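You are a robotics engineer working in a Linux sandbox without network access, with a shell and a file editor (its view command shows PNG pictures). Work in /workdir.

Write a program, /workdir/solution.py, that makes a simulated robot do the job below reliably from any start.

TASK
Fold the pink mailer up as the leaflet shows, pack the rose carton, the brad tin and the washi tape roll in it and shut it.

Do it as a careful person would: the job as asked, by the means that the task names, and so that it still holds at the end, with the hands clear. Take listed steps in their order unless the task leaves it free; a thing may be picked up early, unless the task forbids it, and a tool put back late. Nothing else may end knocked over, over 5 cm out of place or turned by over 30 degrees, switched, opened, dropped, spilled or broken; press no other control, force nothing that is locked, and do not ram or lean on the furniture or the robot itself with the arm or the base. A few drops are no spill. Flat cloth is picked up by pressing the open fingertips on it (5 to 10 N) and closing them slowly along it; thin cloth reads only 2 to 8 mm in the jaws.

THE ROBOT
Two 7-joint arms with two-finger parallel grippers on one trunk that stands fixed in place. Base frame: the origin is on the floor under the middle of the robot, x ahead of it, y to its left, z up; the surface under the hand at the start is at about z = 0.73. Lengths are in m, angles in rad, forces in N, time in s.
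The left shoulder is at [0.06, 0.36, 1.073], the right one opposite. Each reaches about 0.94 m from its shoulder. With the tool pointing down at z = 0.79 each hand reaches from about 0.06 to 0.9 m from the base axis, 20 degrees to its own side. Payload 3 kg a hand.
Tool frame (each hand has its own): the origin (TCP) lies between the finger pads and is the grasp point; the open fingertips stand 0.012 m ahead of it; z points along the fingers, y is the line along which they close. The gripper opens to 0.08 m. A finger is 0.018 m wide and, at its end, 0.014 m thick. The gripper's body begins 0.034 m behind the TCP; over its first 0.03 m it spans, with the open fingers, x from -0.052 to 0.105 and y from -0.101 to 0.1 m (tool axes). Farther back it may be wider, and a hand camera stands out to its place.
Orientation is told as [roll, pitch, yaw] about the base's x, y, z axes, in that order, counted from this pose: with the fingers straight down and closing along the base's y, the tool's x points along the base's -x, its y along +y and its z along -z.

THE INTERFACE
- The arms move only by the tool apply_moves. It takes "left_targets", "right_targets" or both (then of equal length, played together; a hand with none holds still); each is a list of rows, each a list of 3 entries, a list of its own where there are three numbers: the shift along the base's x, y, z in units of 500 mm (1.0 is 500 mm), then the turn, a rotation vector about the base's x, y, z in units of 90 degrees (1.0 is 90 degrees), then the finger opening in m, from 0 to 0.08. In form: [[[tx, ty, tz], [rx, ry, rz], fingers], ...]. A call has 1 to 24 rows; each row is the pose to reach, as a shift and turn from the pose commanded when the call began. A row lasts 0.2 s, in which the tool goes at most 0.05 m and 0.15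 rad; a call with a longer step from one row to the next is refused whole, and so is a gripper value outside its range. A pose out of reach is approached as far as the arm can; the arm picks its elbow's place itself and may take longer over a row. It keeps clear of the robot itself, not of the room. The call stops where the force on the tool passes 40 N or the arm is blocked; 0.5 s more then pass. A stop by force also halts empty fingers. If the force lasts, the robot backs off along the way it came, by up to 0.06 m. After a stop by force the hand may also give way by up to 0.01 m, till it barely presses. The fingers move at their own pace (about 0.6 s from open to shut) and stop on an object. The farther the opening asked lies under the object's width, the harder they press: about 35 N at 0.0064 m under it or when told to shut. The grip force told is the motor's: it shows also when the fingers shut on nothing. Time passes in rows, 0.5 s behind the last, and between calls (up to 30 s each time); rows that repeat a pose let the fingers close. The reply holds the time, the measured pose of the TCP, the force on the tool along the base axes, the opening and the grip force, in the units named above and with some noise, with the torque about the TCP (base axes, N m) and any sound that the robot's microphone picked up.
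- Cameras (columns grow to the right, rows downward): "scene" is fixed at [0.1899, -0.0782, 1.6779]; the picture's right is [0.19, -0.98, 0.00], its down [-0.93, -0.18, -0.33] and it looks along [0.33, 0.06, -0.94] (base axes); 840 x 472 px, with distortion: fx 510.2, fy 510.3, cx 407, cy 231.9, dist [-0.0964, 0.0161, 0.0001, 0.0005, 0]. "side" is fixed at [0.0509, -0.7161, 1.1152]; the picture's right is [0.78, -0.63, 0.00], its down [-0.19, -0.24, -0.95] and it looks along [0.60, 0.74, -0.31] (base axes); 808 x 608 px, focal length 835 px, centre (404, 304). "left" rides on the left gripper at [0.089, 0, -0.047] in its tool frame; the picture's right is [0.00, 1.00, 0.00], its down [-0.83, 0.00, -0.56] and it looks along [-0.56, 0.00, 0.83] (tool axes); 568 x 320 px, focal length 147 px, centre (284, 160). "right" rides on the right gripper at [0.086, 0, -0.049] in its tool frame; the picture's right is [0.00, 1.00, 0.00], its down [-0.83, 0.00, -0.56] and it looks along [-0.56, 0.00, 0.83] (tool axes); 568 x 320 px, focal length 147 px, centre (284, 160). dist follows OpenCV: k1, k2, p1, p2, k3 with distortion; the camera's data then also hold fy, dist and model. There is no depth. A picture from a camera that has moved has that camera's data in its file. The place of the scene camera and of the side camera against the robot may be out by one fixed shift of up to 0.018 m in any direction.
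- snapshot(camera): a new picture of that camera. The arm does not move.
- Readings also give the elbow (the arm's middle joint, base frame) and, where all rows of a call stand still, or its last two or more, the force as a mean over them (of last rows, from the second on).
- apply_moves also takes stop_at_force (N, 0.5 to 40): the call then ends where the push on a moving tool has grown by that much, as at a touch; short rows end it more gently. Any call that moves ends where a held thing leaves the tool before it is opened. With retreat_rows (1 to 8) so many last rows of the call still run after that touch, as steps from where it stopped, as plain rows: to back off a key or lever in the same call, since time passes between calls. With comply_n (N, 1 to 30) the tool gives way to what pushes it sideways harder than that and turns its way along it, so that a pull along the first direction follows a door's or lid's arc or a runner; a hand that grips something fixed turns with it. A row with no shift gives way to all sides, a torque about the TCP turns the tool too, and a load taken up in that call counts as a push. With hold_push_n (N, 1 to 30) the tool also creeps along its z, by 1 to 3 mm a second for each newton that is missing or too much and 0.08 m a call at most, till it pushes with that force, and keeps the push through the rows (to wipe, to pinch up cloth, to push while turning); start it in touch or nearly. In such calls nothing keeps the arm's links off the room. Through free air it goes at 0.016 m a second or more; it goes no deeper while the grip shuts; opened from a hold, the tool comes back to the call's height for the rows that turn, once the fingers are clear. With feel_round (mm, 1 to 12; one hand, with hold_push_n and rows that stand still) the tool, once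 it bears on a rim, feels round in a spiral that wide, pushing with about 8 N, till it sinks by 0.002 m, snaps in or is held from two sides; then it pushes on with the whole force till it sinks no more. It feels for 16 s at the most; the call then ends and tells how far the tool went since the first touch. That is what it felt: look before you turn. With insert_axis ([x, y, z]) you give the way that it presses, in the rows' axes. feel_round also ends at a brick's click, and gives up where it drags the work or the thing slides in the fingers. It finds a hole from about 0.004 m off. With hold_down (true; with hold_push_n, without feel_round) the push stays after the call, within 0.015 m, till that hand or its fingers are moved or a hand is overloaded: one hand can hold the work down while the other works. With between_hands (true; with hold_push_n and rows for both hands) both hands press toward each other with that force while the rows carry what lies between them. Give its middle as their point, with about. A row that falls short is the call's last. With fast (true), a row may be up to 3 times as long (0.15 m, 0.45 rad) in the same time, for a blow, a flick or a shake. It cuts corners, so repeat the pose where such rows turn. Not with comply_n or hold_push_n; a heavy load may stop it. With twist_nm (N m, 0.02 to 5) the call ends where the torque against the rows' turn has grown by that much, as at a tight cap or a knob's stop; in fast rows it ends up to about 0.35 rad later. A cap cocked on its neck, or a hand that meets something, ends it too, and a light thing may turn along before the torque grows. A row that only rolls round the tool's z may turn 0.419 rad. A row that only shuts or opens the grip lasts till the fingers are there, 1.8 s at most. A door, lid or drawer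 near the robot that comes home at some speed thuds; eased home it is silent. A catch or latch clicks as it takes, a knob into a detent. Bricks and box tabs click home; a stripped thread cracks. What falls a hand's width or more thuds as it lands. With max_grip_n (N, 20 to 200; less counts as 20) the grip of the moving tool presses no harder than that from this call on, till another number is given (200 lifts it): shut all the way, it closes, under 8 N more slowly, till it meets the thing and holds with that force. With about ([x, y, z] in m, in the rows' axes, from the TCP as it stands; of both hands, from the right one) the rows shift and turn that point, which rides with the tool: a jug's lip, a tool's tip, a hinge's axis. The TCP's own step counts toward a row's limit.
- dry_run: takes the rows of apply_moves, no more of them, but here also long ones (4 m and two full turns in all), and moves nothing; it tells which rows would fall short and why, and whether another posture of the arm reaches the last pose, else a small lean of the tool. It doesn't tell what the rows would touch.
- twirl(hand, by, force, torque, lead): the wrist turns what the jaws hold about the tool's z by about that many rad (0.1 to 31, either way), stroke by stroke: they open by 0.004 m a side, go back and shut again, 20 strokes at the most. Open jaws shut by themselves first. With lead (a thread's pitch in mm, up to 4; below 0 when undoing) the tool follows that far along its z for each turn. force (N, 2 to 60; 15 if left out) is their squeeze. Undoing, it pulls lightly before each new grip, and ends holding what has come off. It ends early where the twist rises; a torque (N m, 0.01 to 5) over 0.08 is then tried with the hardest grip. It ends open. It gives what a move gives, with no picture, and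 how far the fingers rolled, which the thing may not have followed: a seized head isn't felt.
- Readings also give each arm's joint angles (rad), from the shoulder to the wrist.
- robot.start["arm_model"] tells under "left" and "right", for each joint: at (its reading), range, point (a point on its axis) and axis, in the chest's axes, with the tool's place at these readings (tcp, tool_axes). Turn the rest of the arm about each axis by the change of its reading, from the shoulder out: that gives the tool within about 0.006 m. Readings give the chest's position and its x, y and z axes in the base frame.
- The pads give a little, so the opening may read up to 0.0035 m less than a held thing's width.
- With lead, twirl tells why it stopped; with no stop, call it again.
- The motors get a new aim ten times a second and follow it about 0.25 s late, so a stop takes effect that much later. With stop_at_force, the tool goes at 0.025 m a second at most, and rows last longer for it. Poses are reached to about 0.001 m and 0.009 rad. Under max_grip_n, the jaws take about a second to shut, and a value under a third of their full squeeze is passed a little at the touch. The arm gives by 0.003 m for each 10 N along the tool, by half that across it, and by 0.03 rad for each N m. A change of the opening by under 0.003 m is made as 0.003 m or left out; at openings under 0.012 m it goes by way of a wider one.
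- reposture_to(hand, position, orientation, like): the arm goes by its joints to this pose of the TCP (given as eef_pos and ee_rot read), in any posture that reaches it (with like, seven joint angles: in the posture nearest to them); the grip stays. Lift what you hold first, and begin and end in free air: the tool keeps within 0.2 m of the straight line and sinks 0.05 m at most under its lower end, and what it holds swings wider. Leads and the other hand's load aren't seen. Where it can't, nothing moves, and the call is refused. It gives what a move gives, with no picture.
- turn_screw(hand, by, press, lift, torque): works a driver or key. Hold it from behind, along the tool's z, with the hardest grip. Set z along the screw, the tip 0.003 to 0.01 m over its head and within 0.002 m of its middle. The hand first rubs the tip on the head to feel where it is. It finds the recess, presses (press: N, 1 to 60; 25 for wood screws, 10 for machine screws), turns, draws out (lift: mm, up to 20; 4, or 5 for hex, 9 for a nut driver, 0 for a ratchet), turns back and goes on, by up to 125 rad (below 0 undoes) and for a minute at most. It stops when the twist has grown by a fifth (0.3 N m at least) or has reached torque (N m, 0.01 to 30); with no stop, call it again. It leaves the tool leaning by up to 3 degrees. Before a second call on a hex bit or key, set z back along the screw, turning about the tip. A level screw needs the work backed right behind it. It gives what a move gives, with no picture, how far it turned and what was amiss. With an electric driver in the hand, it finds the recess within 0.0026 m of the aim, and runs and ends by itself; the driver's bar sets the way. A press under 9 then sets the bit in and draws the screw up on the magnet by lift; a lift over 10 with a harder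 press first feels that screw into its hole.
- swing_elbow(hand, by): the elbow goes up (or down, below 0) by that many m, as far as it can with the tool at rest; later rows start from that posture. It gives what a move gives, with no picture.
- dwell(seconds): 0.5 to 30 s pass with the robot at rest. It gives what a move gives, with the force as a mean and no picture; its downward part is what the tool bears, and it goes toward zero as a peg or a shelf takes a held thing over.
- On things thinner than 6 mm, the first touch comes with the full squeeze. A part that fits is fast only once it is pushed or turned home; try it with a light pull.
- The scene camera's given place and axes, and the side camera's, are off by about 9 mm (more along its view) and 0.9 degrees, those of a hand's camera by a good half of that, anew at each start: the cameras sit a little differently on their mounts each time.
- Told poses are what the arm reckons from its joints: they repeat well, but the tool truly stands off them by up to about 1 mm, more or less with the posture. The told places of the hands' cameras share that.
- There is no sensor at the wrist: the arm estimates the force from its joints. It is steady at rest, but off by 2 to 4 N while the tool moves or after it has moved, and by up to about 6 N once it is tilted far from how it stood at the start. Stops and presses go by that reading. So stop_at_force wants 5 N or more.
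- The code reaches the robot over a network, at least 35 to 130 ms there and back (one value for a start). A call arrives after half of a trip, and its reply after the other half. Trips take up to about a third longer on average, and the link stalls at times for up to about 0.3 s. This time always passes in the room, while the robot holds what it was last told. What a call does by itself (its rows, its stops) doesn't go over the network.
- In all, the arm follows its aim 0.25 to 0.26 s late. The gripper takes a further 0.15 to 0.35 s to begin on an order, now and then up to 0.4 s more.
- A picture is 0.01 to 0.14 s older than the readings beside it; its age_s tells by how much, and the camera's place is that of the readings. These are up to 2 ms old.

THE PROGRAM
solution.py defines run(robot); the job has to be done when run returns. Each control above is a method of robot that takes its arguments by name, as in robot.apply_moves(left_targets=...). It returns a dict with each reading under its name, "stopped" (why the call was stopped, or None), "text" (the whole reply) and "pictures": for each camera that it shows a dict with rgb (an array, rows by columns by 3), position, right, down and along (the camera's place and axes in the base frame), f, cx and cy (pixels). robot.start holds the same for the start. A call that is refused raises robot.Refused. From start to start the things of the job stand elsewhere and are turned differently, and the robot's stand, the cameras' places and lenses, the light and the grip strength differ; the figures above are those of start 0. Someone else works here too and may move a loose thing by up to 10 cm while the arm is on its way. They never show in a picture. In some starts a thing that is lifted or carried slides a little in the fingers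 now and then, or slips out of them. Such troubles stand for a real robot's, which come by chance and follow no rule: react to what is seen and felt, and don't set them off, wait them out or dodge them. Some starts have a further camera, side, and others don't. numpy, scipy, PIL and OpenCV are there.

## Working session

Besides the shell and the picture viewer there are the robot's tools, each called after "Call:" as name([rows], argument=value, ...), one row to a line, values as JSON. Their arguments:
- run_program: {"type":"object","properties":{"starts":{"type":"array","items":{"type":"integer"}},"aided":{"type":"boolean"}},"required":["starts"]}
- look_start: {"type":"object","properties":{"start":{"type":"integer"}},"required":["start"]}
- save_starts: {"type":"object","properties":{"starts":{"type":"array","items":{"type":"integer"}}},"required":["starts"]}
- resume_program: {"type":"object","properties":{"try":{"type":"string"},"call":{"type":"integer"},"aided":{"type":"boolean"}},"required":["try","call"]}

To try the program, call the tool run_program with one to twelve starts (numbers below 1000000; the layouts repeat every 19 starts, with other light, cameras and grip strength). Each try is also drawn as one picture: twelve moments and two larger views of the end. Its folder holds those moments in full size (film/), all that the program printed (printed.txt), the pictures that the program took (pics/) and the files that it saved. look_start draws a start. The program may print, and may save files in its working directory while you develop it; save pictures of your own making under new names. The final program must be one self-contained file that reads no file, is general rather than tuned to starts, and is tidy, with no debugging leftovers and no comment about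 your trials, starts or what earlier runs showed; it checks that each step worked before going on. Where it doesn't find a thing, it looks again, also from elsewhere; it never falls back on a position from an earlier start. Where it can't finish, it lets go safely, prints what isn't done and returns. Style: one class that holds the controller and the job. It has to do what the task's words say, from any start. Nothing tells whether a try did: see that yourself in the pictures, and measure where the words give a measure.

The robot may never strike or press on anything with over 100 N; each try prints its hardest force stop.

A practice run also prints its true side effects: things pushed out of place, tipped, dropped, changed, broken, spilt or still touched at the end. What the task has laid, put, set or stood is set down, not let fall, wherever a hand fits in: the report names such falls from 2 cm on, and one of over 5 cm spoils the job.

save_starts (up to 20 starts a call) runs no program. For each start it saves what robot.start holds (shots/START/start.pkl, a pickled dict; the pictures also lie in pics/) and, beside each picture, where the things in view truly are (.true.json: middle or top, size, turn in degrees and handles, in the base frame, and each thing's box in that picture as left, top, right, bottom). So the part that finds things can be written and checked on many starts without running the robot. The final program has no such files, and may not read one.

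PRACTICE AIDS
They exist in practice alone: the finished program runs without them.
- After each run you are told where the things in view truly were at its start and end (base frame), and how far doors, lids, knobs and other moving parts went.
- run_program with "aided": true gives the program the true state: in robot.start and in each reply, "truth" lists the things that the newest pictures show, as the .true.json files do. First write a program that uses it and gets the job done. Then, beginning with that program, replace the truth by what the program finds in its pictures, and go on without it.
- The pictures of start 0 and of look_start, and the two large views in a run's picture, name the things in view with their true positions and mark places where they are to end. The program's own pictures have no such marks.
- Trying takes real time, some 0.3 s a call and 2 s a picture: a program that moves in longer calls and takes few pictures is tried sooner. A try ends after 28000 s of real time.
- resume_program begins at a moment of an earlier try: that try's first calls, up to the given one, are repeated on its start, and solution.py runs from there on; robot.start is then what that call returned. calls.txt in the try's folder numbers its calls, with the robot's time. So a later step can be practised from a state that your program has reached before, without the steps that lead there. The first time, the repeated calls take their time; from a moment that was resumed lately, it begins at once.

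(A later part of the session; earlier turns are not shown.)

```bash
cd /workdir; cat src/4_*.py; cat src/6_*.py
```

```text
    # ------------------------------------------------------------------ finding the three things

    def thing_scores(self, view, middle, size, height, top=THINGS['rose carton']):
        """For each thing and heading, a map of how well its top fits the picture on a level plane.

        The carton's top is the face of this size: its print is pale, and its other faces are lime green."""
        rgb, seen, grid = self.from_above(view, 'rgb', middle, (size, size), CELL, height)
        colour = np.log(rgb + 8)
        warm, cool = colour[..., 0] - colour[..., 1], colour[..., 2] - colour[..., 1]
        slopes = [cv2.Sobel(cv2.GaussianBlur(colour, (0, 0), .7), -1, *order) / 8 for order in ((1, 0), (0, 1))]
        inside = cv2.erode(seen.astype(np.uint8), np.ones((5, 5)))
        x, y = np.meshgrid(*[CELL * np.arange(-25, 26)] * 2)
        radius, bearing = np.hypot(x, y), np.degrees(np.arctan2(y, x))

        def edges(heading):
            across, along = (np.linalg.norm(slopes[0] * cos(angle) + slopes[1] * sin(angle), axis=2)
                             for angle in (heading, heading + 90))
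            return inside * across / (across + along + .05)

        def mean_under(image, shape):
            return cv2.filter2D(image.astype(np.float32), -1, (shape / shape.sum()).astype(np.float32),
                                borderType=cv2.BORDER_CONSTANT)

        def all_of(parts):
            return np.exp(np.mean(np.log(np.clip(parts, .02, None)), 0))

        def line(distance):
            return np.exp(-.5 * distance ** 2)

        ring = all_of([mean_under(edges(heading), line(radius - 22) * (np.abs(wrap(bearing - heading)) < 15))
                       for heading in range(0, 360, 30)])
        purple = seen & (warm + cool > .2) & (np.minimum(warm, cool) > .02)
        pale = seen & (warm + cool < .2) & (np.abs(warm) < .17) & (cool > -.3)
        lime = seen & (cool < np.minimum(warm, -.1)) & (warm < .03)
        tint, (long, short) = lime | pale & (THICK not in top), vec(*top) / 2
        scores = {'washi tape roll': [(0, ring * mean_under(purple, line(radius - 19.5)))], 'rose carton': [],
                  'brad tin': [(0, ring * mean_under(pale, np.abs(radius - 18) < 1.5))]}
        for yaw in range(0, 180, 5):
            along, across = x * cos(yaw) + y * sin(yaw), y * cos(yaw) - x * sin(yaw)
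            pairs = (edges(yaw), along, long, across, short / 2), (edges(yaw + 90), across, short, along, long / 2)
            outline = [mean_under(image, line(out - way * reach) * (np.abs(beside - part * length) < .9 * length))
                       for image, out, reach, beside, length in pairs for way in (-1, 1) for part in (-1, 1)]
            border = np.abs(np.minimum(long - np.abs(along), short - np.abs(across)) - 5) < 2
            scores['rose carton'].append((yaw, all_of(outline) * mean_under(tint, border)))
        return scores, grid

    def keep_room(self, place):
        """Mark the room that the hand will need at a thing as taken."""
        if not self.inside(place):
            blocked, table = self.obstacles
            blocked[np.all(np.abs(table[..., :2] - place[:2] + (45, 0)) < (75, 25), 2)] = 1

    def spot_things(self, middle, size, least=0.):
        """Note the place, heading and footing of each thing that the left hand's camera shows around a place."""
        view = self.picture('left')
        scores, grid = self.thing_scores(view, middle, size, CARD + THICK)
        green = self.from_above(view, 'warm', middle, (size, size), CELL, BOARD)[0] < -.12
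        eye, free = self.camera_pose(view)[0], np.ones(green.shape)
        boxed = np.linalg.norm(grid[..., :2] - self.box[:2], axis=2) < 80
        for name in sorted(THINGS, key=lambda name: -max(score.max() for _, score in scores[name])):
            allowed = free * boxed if name in self.packed else free
            yaw, score = max(scores[name], key=lambda pair: (pair[1] * allowed).max())
            score = score * allowed
            if score.max() > max(least, .42 if name == 'brad tin' else .5):
                distance = np.linalg.norm(grid - grid[np.unravel_index(score.argmax(), score.shape)], axis=2)
                peak = np.clip(score - .85 * score.max(), 0, None) * (distance < 4)
                place = np.tensordot(peak, grid, 2) / peak.sum()
                floor = CARD if self.inside(place) else BOARD * (green[np.abs(distance - 34) < 4].mean() > .3)
                place = eye + (place - eye) * (eye[2] - floor - THICK) / (eye[2] - place[2])
                self.things[name] = vec(*place[:2], yaw, floor)
                free = free * (distance > 34)
                self.keep_room(place)

    def spot_stance(self, middle, size):
        """The place and heading of the carton's upper face, whichever that is, and its size if it is seen at all."""
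        view, fits = self.picture('left'), []
        length, width = THINGS['rose carton']
        for *top, height in ((length, width, THICK), (length, THICK, width), (width, THICK, length)):
            scores, grid = self.thing_scores(view, middle, size, CARD + height, top)
            fits += [(score.max(), *grid[np.unravel_index(score.argmax(), score.shape)][:2], yaw, top)
                     for yaw, score in scores['rose carton']]
        score, *place, top = max(fits)
        return (vec(*place), top) if score > .5 else (middle, [])
    # ------------------------------------------------------------------ packing

    def in_box(self, place):
        return (rz(-self.box[2]) @ (vec(*place[:2], 0) - vec(*self.box[:2], 0)))[:2]

    def inside(self, place):
        return bool(np.all(np.abs(self.in_box(place)) < (66, 42)))

    def packing_spot(self):
        """Well forward on the table, since the hands will reach far behind the lid."""
        return vec(*self.free_spot((465, -60), 70, 185, 225, 260, nearest=465), self.box[2] + wrap(-90 - self.box[2]))

    def set_out(self):
        """Whether the mailer stands free, and clear of the things that are still to be taken."""
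        return not self.holder and self.lies_at(self.packing_spot(), 35, 25, 12)

    def overlook(self, place, height, size, spot=None):
        """Look for the things from nearly straight above a place."""
        eye = place[0], place[1] + .3 * height, height
        self.swing_to('left', touching(eye, rz(-90) @ DOWN, (89, 0, -47), 80), 35)
        return (spot or self.spot_things)(place, size)

    def find_thing(self, name):
        """Look for a thing on and beyond the board, in the mailer and all round it, unless it has been seen lately."""
        places = [] if self.board is None else [self.board, self.board + (0, 140)]
        places += [self.box[:2] + offset for offset in ((0, 0), (0, 190), (130, 300), (-90, 300), (0, 430), (-110, 60))]
        for place in places:
            if name not in self.things:
                self.overlook(place, 300, 400)
        if name not in self.things:
            raise RuntimeError(f'the {name} was not found')

    def choose_grip(self, name):
        """A frame at a thing, with its X along a line on which the fingers have room to close, and the width there."""
        def room(grip):
            reach = (rz(self.box[2] + grip[0]) @ vec(grip[1] / 2 + 16, 0, 0))[:2]
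            fingers = place[:2] - reach, place[:2] + reach
            others = [other[:2] for key, other in self.things.items() if key != name]
            return min(0, *[np.linalg.norm(finger - other) - 38 for finger in fingers for other in others],
                       *[(np.abs(self.in_box(finger)) - (102, 72)).max() for finger in fingers])

        place, (length, width) = self.things[name], THINGS[name]
        if length == width:
            grips = [(turn, width) for turn in (0, -45, 45, -80, -100)]
        else:
            grips = [(wrap(place[2] + turn - self.box[2] + 53, 180) - 53, size)
                     for turn, size in ((90, width), (0, length))]
        turn, size = grips[0] if self.inside(place) else max(grips, key=room)
        return vec(*place[:2], self.box[2] + turn), size

    def holding(self, name, place, floor, opening=0):
        """The pose in which the hand holds a thing that stands at this place and height."""
        offset, tilt = STOWING[name]['grip']
        return touching((place[0], place[1] + offset, floor + 11.5), rx(tilt) @ rz(90) @ DOWN, (0, 0, 12), opening)

    def pick_up(self, name):
        """Take a thing lightly by its upper half. Tells the pose in which it was taken, and the width that is held."""
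        def above(height, room=18):
            frame, size = self.choose_grip(name)
            return self.world(self.holding(name, (0, 0), self.things[name][3] + height, size + room), box=frame)

        within = self.inside(self.things[name])
        self.swing_to('left', above(90), 25)
        for _ in range(0 if within else 4):
            hover, expected = above(55), self.things.pop(name)
            self.move({'left': [hover]})
            self.spot_things(expected, 280, least=.65)
            if name not in self.things:
                # A thing that leans on the board's edge is only seen well from straight above.
                self.lift('left', 50)
                self.overlook(expected, 230, 280)
                self.swing_to('left', shifted(hover, z=50), 25)
            if name not in self.things or not self.set_out():
                raise RuntimeError(f'the {name} is no longer where it was')
            if np.linalg.norm(above(55)[0] - hover[0]) < 15:
                break
        near, grasp = (above(height, 8 if within else 18) for height in (50 if within else 16, 0))
        width = self.choose_grip(name)[1]
        del self.things[name]
        self.move({'left': [near]}, step=25)
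        if self.lower('left', grasp) > 3:
            raise RuntimeError(f'the fingers did not get down beside the {name}')
        self.move({'left': jaws(grasp, 0, 0)}, max_grip_n=20)
        if abs(self.measured('left')[2] - width) > 6:
            raise RuntimeError(f'the jaws did not close on the {name}')
        return jaws(grasp, 0)[0], width

    def lane(self, name, grasp):
        """Low poses from where a thing was taken to the box's left wall, which keep the hand off the open lid."""
        x, y = self.in_box(grasp[0])
        if x > -160 and y < 200:
            return [shifted(grasp, z=28)]
        outward = rz(self.box[2]) @ vec(min(-235 - x, 0), 0, 28)
        return [shifted(grasp, z=28), shifted(grasp, *outward)] + [
            self.world(self.holding(name, (side, STOWING[name]['over'][1]), 34)) for side in (-235, -150)]

    def set_down(self, name, grasp):
        """Carry the thing low to the box, lift it over the wall into the free part, and slide it to its place."""
        over, goal, expected = STOWING[name]['over'], STOWING[name]['goal'], self.box.copy()
        self.move({'left': self.lane(name, grasp)}, step=25)
        self.lift('left', 100 - self.aim['left'][0][2], step=25)
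        self.go('left', [self.holding(name, over, 78)], step=25)
        self.look()
        if not self.lies_at(expected, 15, 15, 10):
            raise RuntimeError('the mailer has been moved')
        self.go('left', [self.holding(name, over, floor) for floor in (78, 32)], step=20)
        high = self.lower('left', self.world(self.holding(name, over, 5)))
        if high > 9 or self.measured('left')[2] < 30:
            raise RuntimeError(f'the {name} did not get down into the box')
        slide = (over, 5.5), (goal, 5), (goal, 3.7)
        self.go('left', [self.holding(name, place, high + floor) for place, floor in slide], step=4)

    def aside(self, grasp):
        """A pose beside a grasp, across the line of the jaws and away from whatever stands nearest."""
        offset = min((grasp[0][:2] - other[:2] for other in (self.box, *self.things.values())), key=np.linalg.norm)
        across = np.cross(grasp[1][:, 1], vec(0, 0, 1))
        return shifted(grasp, *(25 * np.sign(across[:2] @ offset) * across))

    def release(self, opening):
        """Let go of a thing, draw the fingers up from it and shut them."""
        self.laden = False
        loose = jaws(self.aim['left'], opening)[0]
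        self.move({'left': [loose] * 3 + [shifted(loose, z=85)]}, step=20)
        self.move({'left': jaws(self.aim['left'], 0, 0, 0)}, max_grip_n=200)

    def stow(self, name):
        """Put a thing into the box, or back where it was if it does not go in.

        A carton that only leaves room for a grip on its ends is just set aside, to be taken again by its sides."""
        def put_by(way, pose):
            self.move({'left': way + [shifted(pose, z=12)]}, step=25)
            self.lower('left', shifted(pose, z=-BOARD))
            self.release(width + 8)

        grasp, width = self.pick_up(name)
        self.laden = True
        if width > THINGS[name][1]:
            put_by([shifted(grasp, z=12)], self.aside(grasp))
            return
        try:
            self.set_down(name, grasp)
        except RuntimeError:
            if self.measured('left')[2] > 30:
                way = [self.aim['left']] + self.lane(name, grasp)[::-1]
                put_by([shifted(pose, z=100 - pose[0][2]) for pose in way], grasp)
            elif name == 'rose carton':
                self.dropped = self.aim['left'][0]
            raise
        self.release(width + 4)
        if name == 'rose carton':
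            self.go('left', [self.holding(name, (22, 26), floor) for floor in (50, 3.5)], step=20)
            self.go('left', [self.holding(name, (-4.5, 26), 3.5)], step=5)
            self.go('left', [self.holding(name, (6, 26), floor) for floor in (3.5, 90)], step=30)

    def lay_flat(self):
        """If the dropped carton stands on a narrow side, take it by its ends and tip it over with its print upward."""
        def by_ends(tilt, height, opening=0):
            return self.world((vec(0, 0, height), rx(tilt) @ rz(90) @ DOWN, opening), box=frame)

        self.dropped = self.overlook(self.dropped, 300, 400, self.spot_stance)[0]
        place, top = self.overlook(self.dropped, 200, 140, self.spot_stance)
        if THICK not in top or self.inside(place):
            self.dropped = None
            return
        self.keep_room(place)
        if not self.set_out():
            return
        frame, room = vec(*place[:2], self.box[2] + wrap(place[2] - self.box[2] + 53, 180) - 53), top[0] + 18
        self.swing_to('left', by_ends(0, 100, room), 25)
        view = self.picture('left')
        face = np.array([[(x, -THICK / 2, z) for x in range(-14, 15)] for z in range(14, 34)])
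        pixels = self.project(view, face @ rz(frame[2]).T + vec(*place[:2], 0))[0]
        plain = np.abs(np.diff(np.log(self.sample(view['rgb'], pixels) + 8), axis=1)).mean() < .015
        first, last = (-30, 15) if plain else (15, -30)
        self.move({'left': [by_ends(first, 75, room)]}, step=20)
        if self.lower('left', by_ends(first, 31, room)) > 3:
            raise RuntimeError('the fingers did not get down beside the carton')
        self.move({'left': [by_ends(first, 31)] * 2}, max_grip_n=20)
        self.move({'left': [by_ends(first, 37), by_ends(last, 37)]})
        self.lower('left', by_ends(last, 26))
        leaving = jaws(self.aim['left'], room, room, room) + [by_ends(0, 75, room), by_ends(0, 110, room)]
        self.move({'left': leaving}, step=20, max_grip_n=200)

    def stowed(self, name):
        """Whether a thing was seen in the box, at its place or where no grip could bring it nearer."""
        if name not in self.things or not self.inside(self.things[name]):
            return False
        place = self.in_box(self.things[name])
        return abs(place[0]) > 26 or name != 'rose carton' and np.linalg.norm(place - STOWING[name]['goal']) < 9

    def pack(self, name):
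        """Put a thing into the box, and see that it is there."""
        self.find_thing(name)
        if self.set_out() and not self.stowed(name):
            self.stow(name)
            self.overlook(self.box, 230, 200)
            self.look()
        if self.stowed(name):
            self.packed.add(name)

    # ------------------------------------------------------------------ shutting

    @staticmethod
    def on_lid(angle, pose):
        """A pose given from the middle of the lid's crease, with y along the lid and z off its inner face."""
        axes, shift = panel_frames({'back': 90.5, 'lid': angle - .5})['lid']
        return axes @ (pose[0] + vec(0, 104.4, CARD / 2)) + shift, axes @ pose[1], pose[2]

    def fold_flaps(self):
        """Crease the tuck so that it stays springy, and squeeze both wings flat so that they stay square."""
        def by_wing(angle, opening=0):
            return vec(72, 0, 0) + ry(-angle) @ vec(31, 62, 0), ry(-angle) @ rz(-58) @ rx(90), opening

        def by_tuck(angle, opening=0):
            return vec(20, 99.6, 0) + rx(angle) @ vec(0, 38, 0), rx(angle + 90), opening

        def over_wing(x, z, opening):
            return touching((x, 62, z), rz(-66) @ rx(90), (-8.7, opening / 2, 11.7), opening)

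        def at_edge(angle, gap=0):
            return over_wing(73.5 + 42 * cos(angle) + gap, 42 * sin(angle) - 12, 46)

        def go(side, lid, poses, **options):
            self.go(SIDES[side], [self.on_lid(lid, pose) for pose in poses], side, **options)

        def together(paths, **options):
            self.move({SIDES[side]: [self.world(self.on_lid(*pair), side) for pair in path]
                       for side, path in paths.items()}, **options)

        def take_wing(side, lid):
            grip = self.on_lid(lid, by_wing(wings[side], 50))
            self.swing_to(SIDES[side], self.world(drawn_back(grip, 70), side), 25)
            self.go(SIDES[side], [grip], side, step=20)
            self.pinch(SIDES[side], grip, side)

        def crease_tuck(side):
            go(-side, -15, [by_wing(wings[-side])])
            self.swing_to(SIDES[side], self.world(self.on_lid(-15, drawn_back(by_tuck(0, 40), 60)), side))
            go(side, -15, [by_tuck(0, 40)], step=20)
            self.pinch(SIDES[side], self.on_lid(-15, by_tuck(0, 40)), side)
            bends = [(interp(a, (0, 100), (-15, -47)), a) for a in sweep(0, 100, 8) + [84, 68, 52]]
            together({-side: [(lid, by_wing(wings[-side])) for lid, _ in bends],
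                      side: [(lid, by_tuck(a)) for lid, a in bends]})
            self.folds['tuck'], clear = 48, drawn_back(by_tuck(52, 25), 40)
            go(side, bends[-1][0], jaws(by_tuck(52), 15, 25, 25) + [clear, shifted(clear, x=100)], step=25)

        def flatten_wing(side):
            name, first = f'{SIDES[side]} wing', 35 if wings[side] < 75 else 88
            if wings[side] < 75:
                bending = [by_wing(a) for a in sweep(wings[side], 75, 9) + [62, 49, 36]]
                leaving = jaws(by_wing(36), 15, 25, 25) + [drawn_back(by_wing(36, 25), 36), at_edge(35, 22)]
                go(side, -35, bending + leaving, step=20, turn_step=4.6)
                self.folds[name] = 35
            else:
                self.swing_to(SIDES[side], self.world(self.on_lid(-35, at_edge(first, 70)), side))
                go(side, -35, [at_edge(first, 22)], step=20)
            go(side, -35, [at_edge(first, 3)] + [at_edge(a) for a in [first] + sweep(first, 94, 7)], step=8)
            squeeze = (62, 30, 40), (54, 26, 32), (46, 20, 24), (42, 14, 17), (42, 8, 10)
            go(side, -35, [over_wing(*place) for place in squeeze] + jaws(over_wing(42, 6.5, 8), 0, 0, 0), step=5)
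            if self.measured(SIDES[side])[2] < 4.3 or self.measured(SIDES[-side])[2] < 1.5:
                raise RuntimeError(f'the {name} is not squeezed against the lid')
            self.folds[name] = 97

        wings = {side: self.folds[f'{hand} wing'] * (self.folds[f'{hand} wing'] > 12) for side, hand in SIDES.items()}
        keeper = -1 if wings[-1] < 75 else 1
        take_wing(keeper, max(self.folds['lid'], -40))
        if self.folds['tuck'] < 20:
            crease_tuck(-keeper)
        go(keeper, -35, [by_wing(wings[keeper])])
        if wings[-keeper] < 75:
            take_wing(-keeper, -35)
        flatten_wing(-keeper)
        flatten_wing(keeper)
        away = [(-35, over_wing(42, opening - 3, opening)) for opening in (20, 30, 42, 56)]
        away += [(-35, over_wing(100, 53, 56)), (-35, over_wing(160, 53, 56))]
        together(dict.fromkeys(SIDES, away), step=14)
        self.folds['lid'] = -35
        self.stand_back(*HANDS)
        self.look('lid', 'tuck', *WINGS)

    @staticmethod
    def on_wall(height, x=79):
        """The pose in which both fingertips lie on top of a side wall, clear of the wing that passes inside it."""
        return touching((x, -17, height), ry(81) @ DOWN, (-8.7, 0, 11.7), 38)

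    def pin_box(self, post):
        """Send the right hand to its post, and let the left one hold the box down."""
        self.swing_to('right', self.world(post))
        self.swing_to('left', self.world(self.on_wall(110, 140), -1), 40)
        self.look()
        self.pin_down('left', self.on_wall(56), 15, -1)

    def unpin_box(self):
        self.go('left', [self.on_wall(58)], -1, step=4)
        self.go('left', [self.on_wall(62, 110)], -1, step=10)
        self.go('left', [self.on_wall(130, 160)], -1)

    def reopen_lid(self):
        """Push a half shut lid back by the end of its tuck, since the tuck only bends against the lid's spring."""
        def by_end(lid, gap=0):
            out, up = chain_end(LID_CHAIN[1:], (90 - lid, -self.folds['tuck']), 0, 18)
            return touching((35, 51.5 - out - gap, LID_CHAIN[0] + up), rz(-90) @ DOWN, (9, 0, 12), 0)

        first = self.folds['lid']
        self.pin_box(shifted(by_end(first, 20), z=80))
        self.go('right', [by_end(first, 20)] + [by_end(lid) for lid in [first] + sweep(first, -30, 5)], step=20)
        self.go('right', [by_end(-15), by_end(0, 20), shifted(by_end(0, 20), z=50)], step=20)
        self.unpin_box()
        self.folds['lid'] = -5
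        self.stand_back(*HANDS)
        self.look('lid', 'tuck', *WINGS)

    def make_room_for_tuck(self):
        """Draw the roll back if the work on the lid has made it creep to the front wall."""
        name, self.things = 'washi tape roll', {}
        self.overlook(self.box, 300, 200)
        if name in self.things and self.in_box(self.things[name])[1] < -22:
            width = self.pick_up(name)[1]
            self.go('left', [self.holding(name, STOWING[name]['goal'], 4.5)], step=4)
            self.release(width + 4)
        self.stand_back('left')

    def shut_lid(self):
        """With the box pinned, swing the lid over, pinch the tuck in behind the front wall and press the lid home."""
        def shoving(lid, along=0, gap=0, x=-45):
            axes = rx(90 + interp(lid, (-32, 0, 46), (-8, -38, -86)))
            point = x, along + interp(lid, (-32, 0), (94, 84)), -1.5 - gap
            return self.on_lid(lid, touching(point, axes, (0, 14, 12), 0))

        def astride(lid, opening, slant, along=68):
            return self.on_lid(lid, touching((-45, along, -1.5), rx(90 + slant), (0, -opening / 2, 12), opening))

        def wedging(lid, tuck):
            span = vec(31.6 + 29 * cos(tuck) + 1.5 * sin(tuck), 29 * sin(tuck) - 1.5 * cos(tuck) + 1.5)
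            return astride(lid, np.hypot(*span), -np.degrees(np.arctan2(*span)))

        def tuck_in(lid):
            self.pin_box(shifted(shoving(lid, 8, 10, 120), z=60))
            self.go('right', [shoving(lid, 8, 10, 105), shoving(lid, 8, 10), shoving(lid, 0, 8)], step=30)
            self.go('right', [shoving(angle) for angle in [lid] + sweep(lid, 46, 5.3)])
            self.go('right', [astride(46, 0, -92, 70), astride(46, 30, -94, 69), astride(46, 58, -92),
                              astride(46, 60, -82), wedging(46, 36)])
            self.go('right', [wedging(interp(a, (38, 114), (46, 54)), a) for a in [38] + sweep(38, 114, 5)])
            self.go('right', [wedging(a, interp(a, (65, 70), (114, 108))) for a in sweep(54, 70, 1.8)])
            self.go('right', [astride(71, 44, -44), astride(72, 50, -56), astride(74, 50, -72), astride(75, 50, -84)])
            self.unpin_box()
            self.go('right', [astride(76, 48, -96), astride(78, 30, -98), astride(80, 12, -96)])

        if self.folds['lid'] < -25:
            self.make_room_for_tuck()
        if self.folds['lid'] < 60:
            tuck_in(min(self.folds['lid'], -35))
        else:
            self.swing_to('right', self.world(shifted(astride(60, 12, -96), z=60)))
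            self.go('right', [astride(angle, 12, -96) for angle in sweep(52, 80, 4)])
        unloaded = self.force('right')[2]
        self.go('right', [astride(84, 12, -93), shifted(astride(90, 12, -90), z=4)])
        self.press_down('right', unloaded + 15, 20, step=2)
        self.lid_home = self.measured('right')[0][2] - self.world(astride(90, 12, -90))[0][2] < 2.5
        self.let_up('right')
        self.folds.update({'lid': 90, 'tuck': 89})
        self.stand_back(*HANDS)
        self.look('lid', 'tuck', *WINGS)
```

```bash
cd /workdir; cat src/7_*.py; cat dev/off.py; ls runs/087_start215/pics | head -50; cat runs/087_start215/printed.txt; sed -n 1,163p src/1_*.py
```

```text
    # ------------------------------------------------------------------ the job

    def let_go(self):
        """Take the load off both hands, open them and draw them away from the mailer."""
        if self.pressing:
            self.relax(self.pressing)
        self.holder, self.pressing, self.laden = None, None, False
        for hand in sorted(HANDS, key=lambda hand: hand == self.anchor):
            pose = drawn_back(self.measured(hand), 3)[:2] + (min(self.measured(hand)[2] + 36, 80),)
            with suppress(RuntimeError):
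                self.move({hand: jaws(pose, self.aim[hand][2])}, step=10, leeway=100)
                self.move({hand: [pose] * 4 + [drawn_back(pose, 50)]}, step=10, leeway=100, max_grip_n=200)

    def recover(self):
        """Let go, and measure the mailer afresh, from other places if need be."""
        self.let_go()
        self.things = {}
        creased = {name for name, angle in self.folds.items() if abs(angle) > 3} | {'front', 'back', 'lid'}
        for turn in (0, 50, -50):
            with suppress(RuntimeError):
                self.stand_back(*HANDS)
                if turn:
                    self.move({hand: [self.vantage(hand, (480, self.box[1]), 150, 270, turn)] for hand in HANDS})
                self.look(*(name for name in self.folds if name in creased and not self.fixed(name)), stray=32)
                for side, name in SIDES.items():
                    if self.folds[f'{name} outer'] > 78:
                        self.note_latch(side)
                self.stand_back(*HANDS)
                return
        raise RuntimeError('the mailer is no longer found')

    def steps(self):
        """The job in its order: whether each step is seen to be done, its purpose, and the call that does it."""
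        def bent(least, *names):
            return all(self.folds[name] > least for name in names)

        ears = {side: (f'{name} front ear', f'{name} back ear') for side, name in SIDES.items()}
        side_up = {side: bent(30, f'{name} outer') for side, name in SIDES.items()}
        walls_up = any(bent(30, ear) for ear in ears[-1] + ears[1])
        yield bent(25, 'front') or self.lies_at(self.blank_spot('front'), 15, 10, 7), 'turn the blank', self.turn_blank
        yield walls_up or bent(60, 'front'), 'raise the front wall', self.raise_front
        yield walls_up or bent(60, 'back'), 'raise the back wall', self.raise_back
        for side in (1, -1):
            done = side_up[side] or side in self.swept and bent(55, *ears[side])
            yield done, f'fold the {SIDES[side]} ears in', self.fold_ears, side
        for side in (-1, 1):
            yield side_up[side], f'raise the {SIDES[side]} wall', self.raise_side, side
        for side in (1, -1):
            yield side in self.locked, f'roll the {SIDES[side]} wall in', self.roll_side_in, side
        closing = any(bent(20, name) for name in ('lid', *WINGS))
        yield closing or self.set_out(), 'set the box out', self.put_back, self.packing_spot(), -1
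        yield self.dropped is None, 'lay the carton flat', self.lay_flat
        for name in THINGS:
            yield name in self.packed, f'pack the {name}', self.pack, name
        yield bent(60, 'lid') or not bent(15, 'lid'), 'open the lid again', self.reopen_lid
        yield bent(60, 'lid') or bent(80, *WINGS), 'fold the flaps', self.fold_flaps
        yield self.lid_home and bent(76, 'lid'), 'shut the lid', self.shut_lid

    def next_step(self):
        return next((step for done, *step in self.steps() if not done), None)

    def work(self):
        """Do the first step that is not done, till none is left."""
        tries = Counter()
        for what, step, *arguments in iter(self.next_step, None):
            tries[what] += 1
            if tries[what] > ATTEMPTS:
                raise RuntimeError(f'could not {what}')
            try:
                step(*arguments)
            except RuntimeError as trouble:
                print(f'While trying to {what}: {trouble}')
                self.recover()
        if min(self.folds[name] for name in WINGS) < 30:
            raise RuntimeError('a wing of the lid has stayed outside the box')

    def run(self):
        try:
            self.find_blank()
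            self.work()
        except RuntimeError as trouble:
            print(f'Not done: {trouble}')
            self.let_go()
        else:
            print('The mailer is folded, packed and shut.')


def run(robot):
    MailerPacker(robot).run()
"""offline helpers: load the program's code, replay saved pictures"""
import sys, glob, pickle, json, time, numpy as np
SRC=''.join(open(f).read() for f in sorted(glob.glob('/workdir/src/[1-7]*.py')))
exec(compile(SRC,'SOL','exec'))
np.set_printoptions(precision=1,suppress=True,linewidth=220)
ST=pickle.load(open('/workdir/shots/0/start.pkl','rb'))
class Stub:
    class Refused(Exception): pass
    def __init__(s,start=ST): s.start=start
    def snapshot(s,camera): return {'pictures':{camera:s.pics[camera]}}
class Off(MailerPacker):
    def __init__(s,start=ST): super().__init__(Stub(start)); s.hands=None
    def measured(s,h): return s.hands[h] if getattr(s,'hands',None) else super().measured(h)
    def load(s,rec):
        cam,shot,hands=rec; shot=dict(shot); shot['rgb']=cv2.imdecode(np.frombuffer(shot['rgb'],np.uint8),1)
        s.robot.pics={cam:shot}; s.hands=hands; v=MailerPacker.picture(s,cam); v['raw']=shot['rgb']; return v
def draw(j,view,scale=2,box=None,folds=None,reach=3):
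    im=cv2.resize(np.clip(view.get('raw',view['rgb']),0,255).astype(np.uint8)[...,::-1],None,fx=scale,fy=scale,interpolation=cv2.INTER_CUBIC)
    m=cv2.resize(view['open'],None,fx=scale,fy=scale)<.5; im[m]=(im[m]*.6+[60,30,0]).astype(np.uint8)
    P=j.placed_panels(j.box if box is None else box,j.folds if folds is None else folds); rim=j.match_rim(view,P,reach)
    if rim:
        for p,f,ok,w in zip(rim['pixel'],rim['found'],rim['matched'],rim['weight']):
            good=ok and np.linalg.norm(p-f)<1.2
            cv2.circle(im,tuple((((p+.5)*scale-.5)*4).astype(int)),4,(0,160,0) if good else (0,0,255) if not ok else (255,0,0),-1,cv2.LINE_AA,2)
    return im
000_left.json
000_left.png
000_right.json
000_right.png
000_scene.json
000_scene.png
000_side.json
000_side.png
008_left.json
008_left.png
009_right.json
009_right.png
010_scene.json
010_scene.png
012_left.json
012_left.png
013_right.json
013_right.png
016_left.json
016_left.png
017_right.json
017_right.png
019_left.json
019_left.png
020_right.json
020_right.png
026_left.json
026_left.png
027_right.json
027_right.png
028_scene.json
028_scene.png
030_left.json
030_left.png
031_right.json
031_right.png
034_left.json
034_left.png
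035_right.json
035_right.png
037_left.json
037_left.png
038_right.json
038_right.png
044_left.json
044_left.png
045_right.json
045_right.png
046_scene.json
046_scene.png
Not done: the flat mailer was not found
"""Fold the pink mailer as its leaflet shows, pack three things in it and shut it.

Lengths are in mm and angles in degrees. The world frame is the robot's base frame with z = 0 on the table.
The box frame has its origin under the middle of the mailer's floor, X to its right and Y toward its lid.
A pose is a tuple of the TCP's place, the tool's axes and the opening of the jaws.
"""
import re
from collections import Counter
from contextlib import suppress

import cv2
import numpy as np
from scipy.spatial.transform import Rotation

TABLE_HEIGHT = 0.73
ATTEMPTS = 6
CELL = 1.5
GLOW = .3
TABLE_TINT = (.005, 0, -.05)
HANDS = ('left', 'right')
CAMERAS = ('left', 'right', 'scene')
SIDES = {-1: 'left', 1: 'right'}
WINGS = ('left wing', 'right wing')
DOWN = np.diag([-1., 1., -1.])
FLIP_X, FLIP_Y = np.diag([-1., 1., 1.]), np.diag([1., -1., 1.])
interp = np.interp


def vec(*values):
    return np.array(values, float)


def sin(degrees):
    return np.sin(np.radians(degrees))


def cos(degrees):
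    return np.cos(np.radians(degrees))


def about(axis, degrees):
    cross = np.array([[0, -axis[2], axis[1]], [axis[2], 0, -axis[0]], [-axis[1], axis[0], 0]])
    return np.eye(3) + sin(degrees) * cross + (1 - cos(degrees)) * cross @ cross


def rx(degrees):
    return about((1, 0, 0), degrees)


def ry(degrees):
    return about((0, 1, 0), degrees)


def rz(degrees):
    return about((0, 0, 1), degrees)


def turn_between(start, end):
    """The rotation vector, in rad, from one orientation to another."""
    return Rotation.from_matrix(end @ start.T).as_rotvec()


def wrap(degrees, period=360):
    return (degrees + period / 2) % period - period / 2


def sweep(start, end, step):
    """Evenly spaced values after start, up to end."""
    return list(np.linspace(start, end, int(abs(end - start) / step) + 2)[1:])


def touching(point, axes, spot, opening):
    """The pose that puts a spot of the hand, given in the tool frame, on a point."""
    return vec(*point) - axes @ vec(*spot), axes, opening


def shifted(pose, x=0., y=0., z=0.):
    return pose[0] + vec(x, y, z), pose[1], pose[2]


def drawn_back(pose, distance):
    return pose[0] - distance * pose[1][:, 2], pose[1], pose[2]


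def settling(pose, depth):
    """Poses that come down to a surface ever more slowly, and end so far under it."""
    return [shifted(pose, z=height) for height in [40, 22, 12, 7, 4] + sweep(4, -depth, .45)]


def jaws(pose, *openings):
    """The same pose with each of these openings."""
    return [(pose[0], pose[1], opening) for opening in openings]


def cut_pattern():
    """Each panel of the flat blank: its parent, a point on its crease, the way it extends, and its outline."""
    def flip(outline, x, y=1):
        return [(a * x, b * y) for a, b in outline]

    ear = [(80, 54), (126.3, 54.5), (126.3, 86), (102, 101.8), (80, 101.8)]
    wing = [(72, 108), (85, 112), (97, 120), (107, 132), (115, 150), (115, 181.5), (72, 198)]
    tuck = [(68, 204), (68, 232), (62, 244), (50, 250)]
    inner = [(143, 48), (194, 46), (194, 8), (197, 8)]
    panels = {
        'floor': (None, None, None, [(-83.2, -51.5), (83.2, -51.5), (83.2, 51.5), (-83.2, 51.5)]),
        'front': ('floor', (0, -51.5), (0, -1), [(-80, -51.5), (-80, -104), (80, -104), (80, -51.5)]),
        'back': ('floor', (0, 51.5), (0, 1), [(-80, 51.5), (-80, 104.4), (80, 104.4), (80, 51.5)]),
        'lid': ('back', (0, 104.4), (0, 1), [(-72, 104.4), (-72, 204), (72, 204), (72, 104.4)]),
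        'tuck': ('lid', (0, 204), (0, 1), tuck + flip(tuck, -1)[::-1]),
    }
    for side, name in SIDES.items():
        for part, parent, crease, outline in (
                ('front ear', 'front', 80, flip(ear, 1, -1)),
                ('back ear', 'back', 80, ear),
                ('wing', 'lid', 72, wing),
                ('outer', 'floor', 83.2, [(83.2, -52), (136.2, -52), (136.2, 52), (83.2, 52)]),
                ('top', f'{name} outer', 136.2, [(136.2, -50), (143, -49), (143, 49), (136.2, 50)]),
                ('inner', f'{name} top', 143, inner + flip(inner, 1, -1)[::-1])):
            panels[f'{name} {part}'] = (parent, (side * crease, 0), (side, 0), flip(outline, side))
    return panels


PANELS = cut_pattern()
CARD, BOARD, THICK = 3., 6., 20.5
SIDE_CHAIN = (53, 6.8, 51)
LID_CHAIN = (53, 99.6, 46)
THINGS = {'rose carton': (54, 40), 'brad tin': (44, 44), 'washi tape roll': (44, 44)}
# Where each thing comes down in the box, where it is slid to, and the offset and tilt of the grip on it.
STOWING = {
    'rose carton': {'over': (-21, 14), 'goal': (-23, 20), 'grip': (-8, 8)},
    'brad tin': {'over': (22, 16), 'goal': (23, 26), 'grip': (-3, 8)},
    'washi tape roll': {'over': (4, -23), 'goal': (5, -14), 'grip': (-5, 0)},
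}


def panel_frames(folds):
    """For each panel, the rotation and shift that take it from the flat blank to these fold angles."""
    frames = {'floor': (np.eye(3), np.zeros(3))}
    for name, (parent, crease, way, _) in PANELS.items():
        if parent:
            turn, pivot = about((way[1], -way[0], 0), folds.get(name, 0)), vec(*crease, CARD / 2)
            axes, shift = frames[parent]
            frames[name] = (axes @ turn, shift + axes @ (pivot - turn @ pivot))
    return frames


def on_panel(name, folds, point):
    axes, shift = panel_frames(folds)[name]
    return axes @ vec(*point) + shift


def chain_end(lengths, angles, tilt=90, below=0., squeeze=0.):
    """Where a fingertip bears on the end of a chain of panels, as (outward, up) from the chain's first crease.

    The finger leans by tilt; its tip lies so far below the card's end and presses into it by squeeze."""
    point, heading = vec(0, CARD / 2), 0
    for length, angle in zip(lengths, angles):
        heading += angle
        point = point + length * vec(cos(heading), sin(heading))
    along, finger = vec(cos(heading), sin(heading)), max(heading, 90 - tilt)
    return point + CARD / 2 * vec(along[1], -along[0]) - below * vec(cos(finger), sin(finger)) - squeeze * along
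```

```bash
cd /workdir; python3 - <<'E'
import cv2,numpy as np
d='runs/087_start215/pics/'
ims=[cv2.imread(d+n+'.png') for n in ('008_left','009_right','012_left','013_right','016_left','019_left')]
cv2.imwrite('/tmp/m.png',np.vstack([np.hstack(ims[i:i+2]) for i in (0,2,4)]))
E
cat runs/087_start215/pics/012_left.json; cat runs/087_start215/calls.txt | head -30; sed -n 1,192p src/2_*.py | head -80
```

```text
{"position": [0.383, 0.0808, 0.9785], "right": [0.4183, 0.9083, -0.0034], "down": [0.6178, -0.2818, 0.7341], "along": [0.6659, -0.3091, -0.679], "f": 146.8, "cx": 284.0, "cy": 160.0, "age_s": 0.047}1 1.4 s apply_moves
2 5.3 s reposture_to
3 6.2 s apply_moves
4 11.3 s reposture_to
5 12.1 s apply_moves
6 12.2 s snapshot
7 12.3 s snapshot
8 12.5 s snapshot
9 15.1 s apply_moves
10 15.2 s snapshot
11 15.4 s snapshot
12 17.9 s apply_moves
13 18.0 s snapshot
14 18.1 s snapshot
15 20.7 s apply_moves
16 20.8 s snapshot
17 20.9 s snapshot
18 24.1 s reposture_to
19 24.9 s apply_moves
20 27.9 s reposture_to
21 28.7 s apply_moves
22 28.8 s snapshot
23 28.9 s snapshot
24 29.1 s snapshot
25 31.7 s apply_moves
26 31.8 s snapshot
27 32.0 s snapshot
28 34.4 s apply_moves
29 34.5 s snapshot
30 34.6 s snapshot
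class MailerPacker:
    """Drives both arms, keeps track of the mailer in the cameras, and does the job step by step."""

    def __init__(self, robot):
        self.robot = robot
        self.reading = robot.start
        self.arms = robot.start['arm_model']
        self.chest = vec(*robot.start['chest position'])
        self.aim = {hand: self.measured(hand) for hand in HANDS}
        self.mounts = {camera: np.zeros(6) for camera in CAMERAS}
        self.gains = {}
        self.box = None
        self.folds = {name: 0. for name in PANELS if name != 'floor'}
        self.holder = None
        self.grip_box = None
        self.grip_angle = None
        self.anchor = None
        self.pressing = None
        self.clicked = False
        self.laden = False
        self.swept = set()
        self.locked = set()
        self.lid_home = False
        self.obstacles = None
        self.board = None
        self.things = {}
        self.dropped = None
        self.packed = set()
        self.pattern, self.rim = self.sample_pattern()

    # ------------------------------------------------------------------ arm control

    def measured(self, hand):
        place = (vec(*self.reading[f'{hand}_eef_pos']) - vec(0, 0, TABLE_HEIGHT)) * 1000
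        axes = Rotation.from_euler('xyz', self.reading[f'{hand}_ee_rot']).as_matrix() @ DOWN
        return place, axes, self.reading[f'{hand}_opening'] * 1000

    def force(self, hand):
        return vec(*self.reading[f'{hand}_ft_force'])

    def relax(self, *hands):
        """Note that these hands are now told to stay where they are."""
        for hand in hands:
            self.aim[hand] = self.measured(hand)[:2] + self.aim[hand][2:]

    def world(self, pose, side=1, box=None):
        """A pose in the box frame, mirrored for the box's left side, in the world frame."""
        x, y, yaw = self.box if box is None else box
        place, axes, opening = pose
        if side < 0:
            place, axes = FLIP_X @ place, FLIP_X @ axes @ FLIP_Y
        return vec(x, y, 0) + rz(yaw) @ place, rz(yaw) @ axes, opening

    def plan_rows(self, paths, step, turn_step):
        """Cut the hands' paths into rows that are short enough."""
        rows, last = [], {hand: self.aim[hand] for hand in paths}
        for poses in zip(*paths.values()):
            goal = dict(zip(paths, poses))
            turns = {hand: turn_between(last[hand][1], goal[hand][1]) for hand in paths}
            count = max(int(max(np.linalg.norm(goal[hand][0] - last[hand][0]) / step,
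                                np.degrees(np.linalg.norm(turns[hand])) / turn_step)) + 1 for hand in paths)
            for share in np.arange(1, count + 1) / count:
                rows.append({hand: (last[hand][0] + share * (goal[hand][0] - last[hand][0]),
                                    Rotation.from_rotvec(share * turns[hand]).as_matrix() @ last[hand][1],
                                    goal[hand][2]) for hand in paths})
            last = goal
        return rows

    def move(self, paths, step=45, turn_step=8, leeway=16, **options):
        """Take one or both hands through lists of world poses. Raises where an arm is stopped or falls short."""
        rows, resumed = self.plan_rows(paths, step, turn_step), 0
        while rows:
            batch = rows[:-(-len(rows) // -(-len(rows) // 24))]
            targets = {f'{hand}_targets': [
                [((row[hand][0] - self.aim[hand][0]) / 500).tolist(),
                 (turn_between(self.aim[hand][1], row[hand][1]) / (np.pi / 2)).tolist(),
                 float(np.clip(row[hand][2], 0, 80)) / 1000] for row in batch] for hand in batch[0]}
            self.reading = self.robot.apply_moves(**targets, **options)
            self.aim.update(batch[-1])
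            self.clicked |= 'click' in self.reading['text']
```

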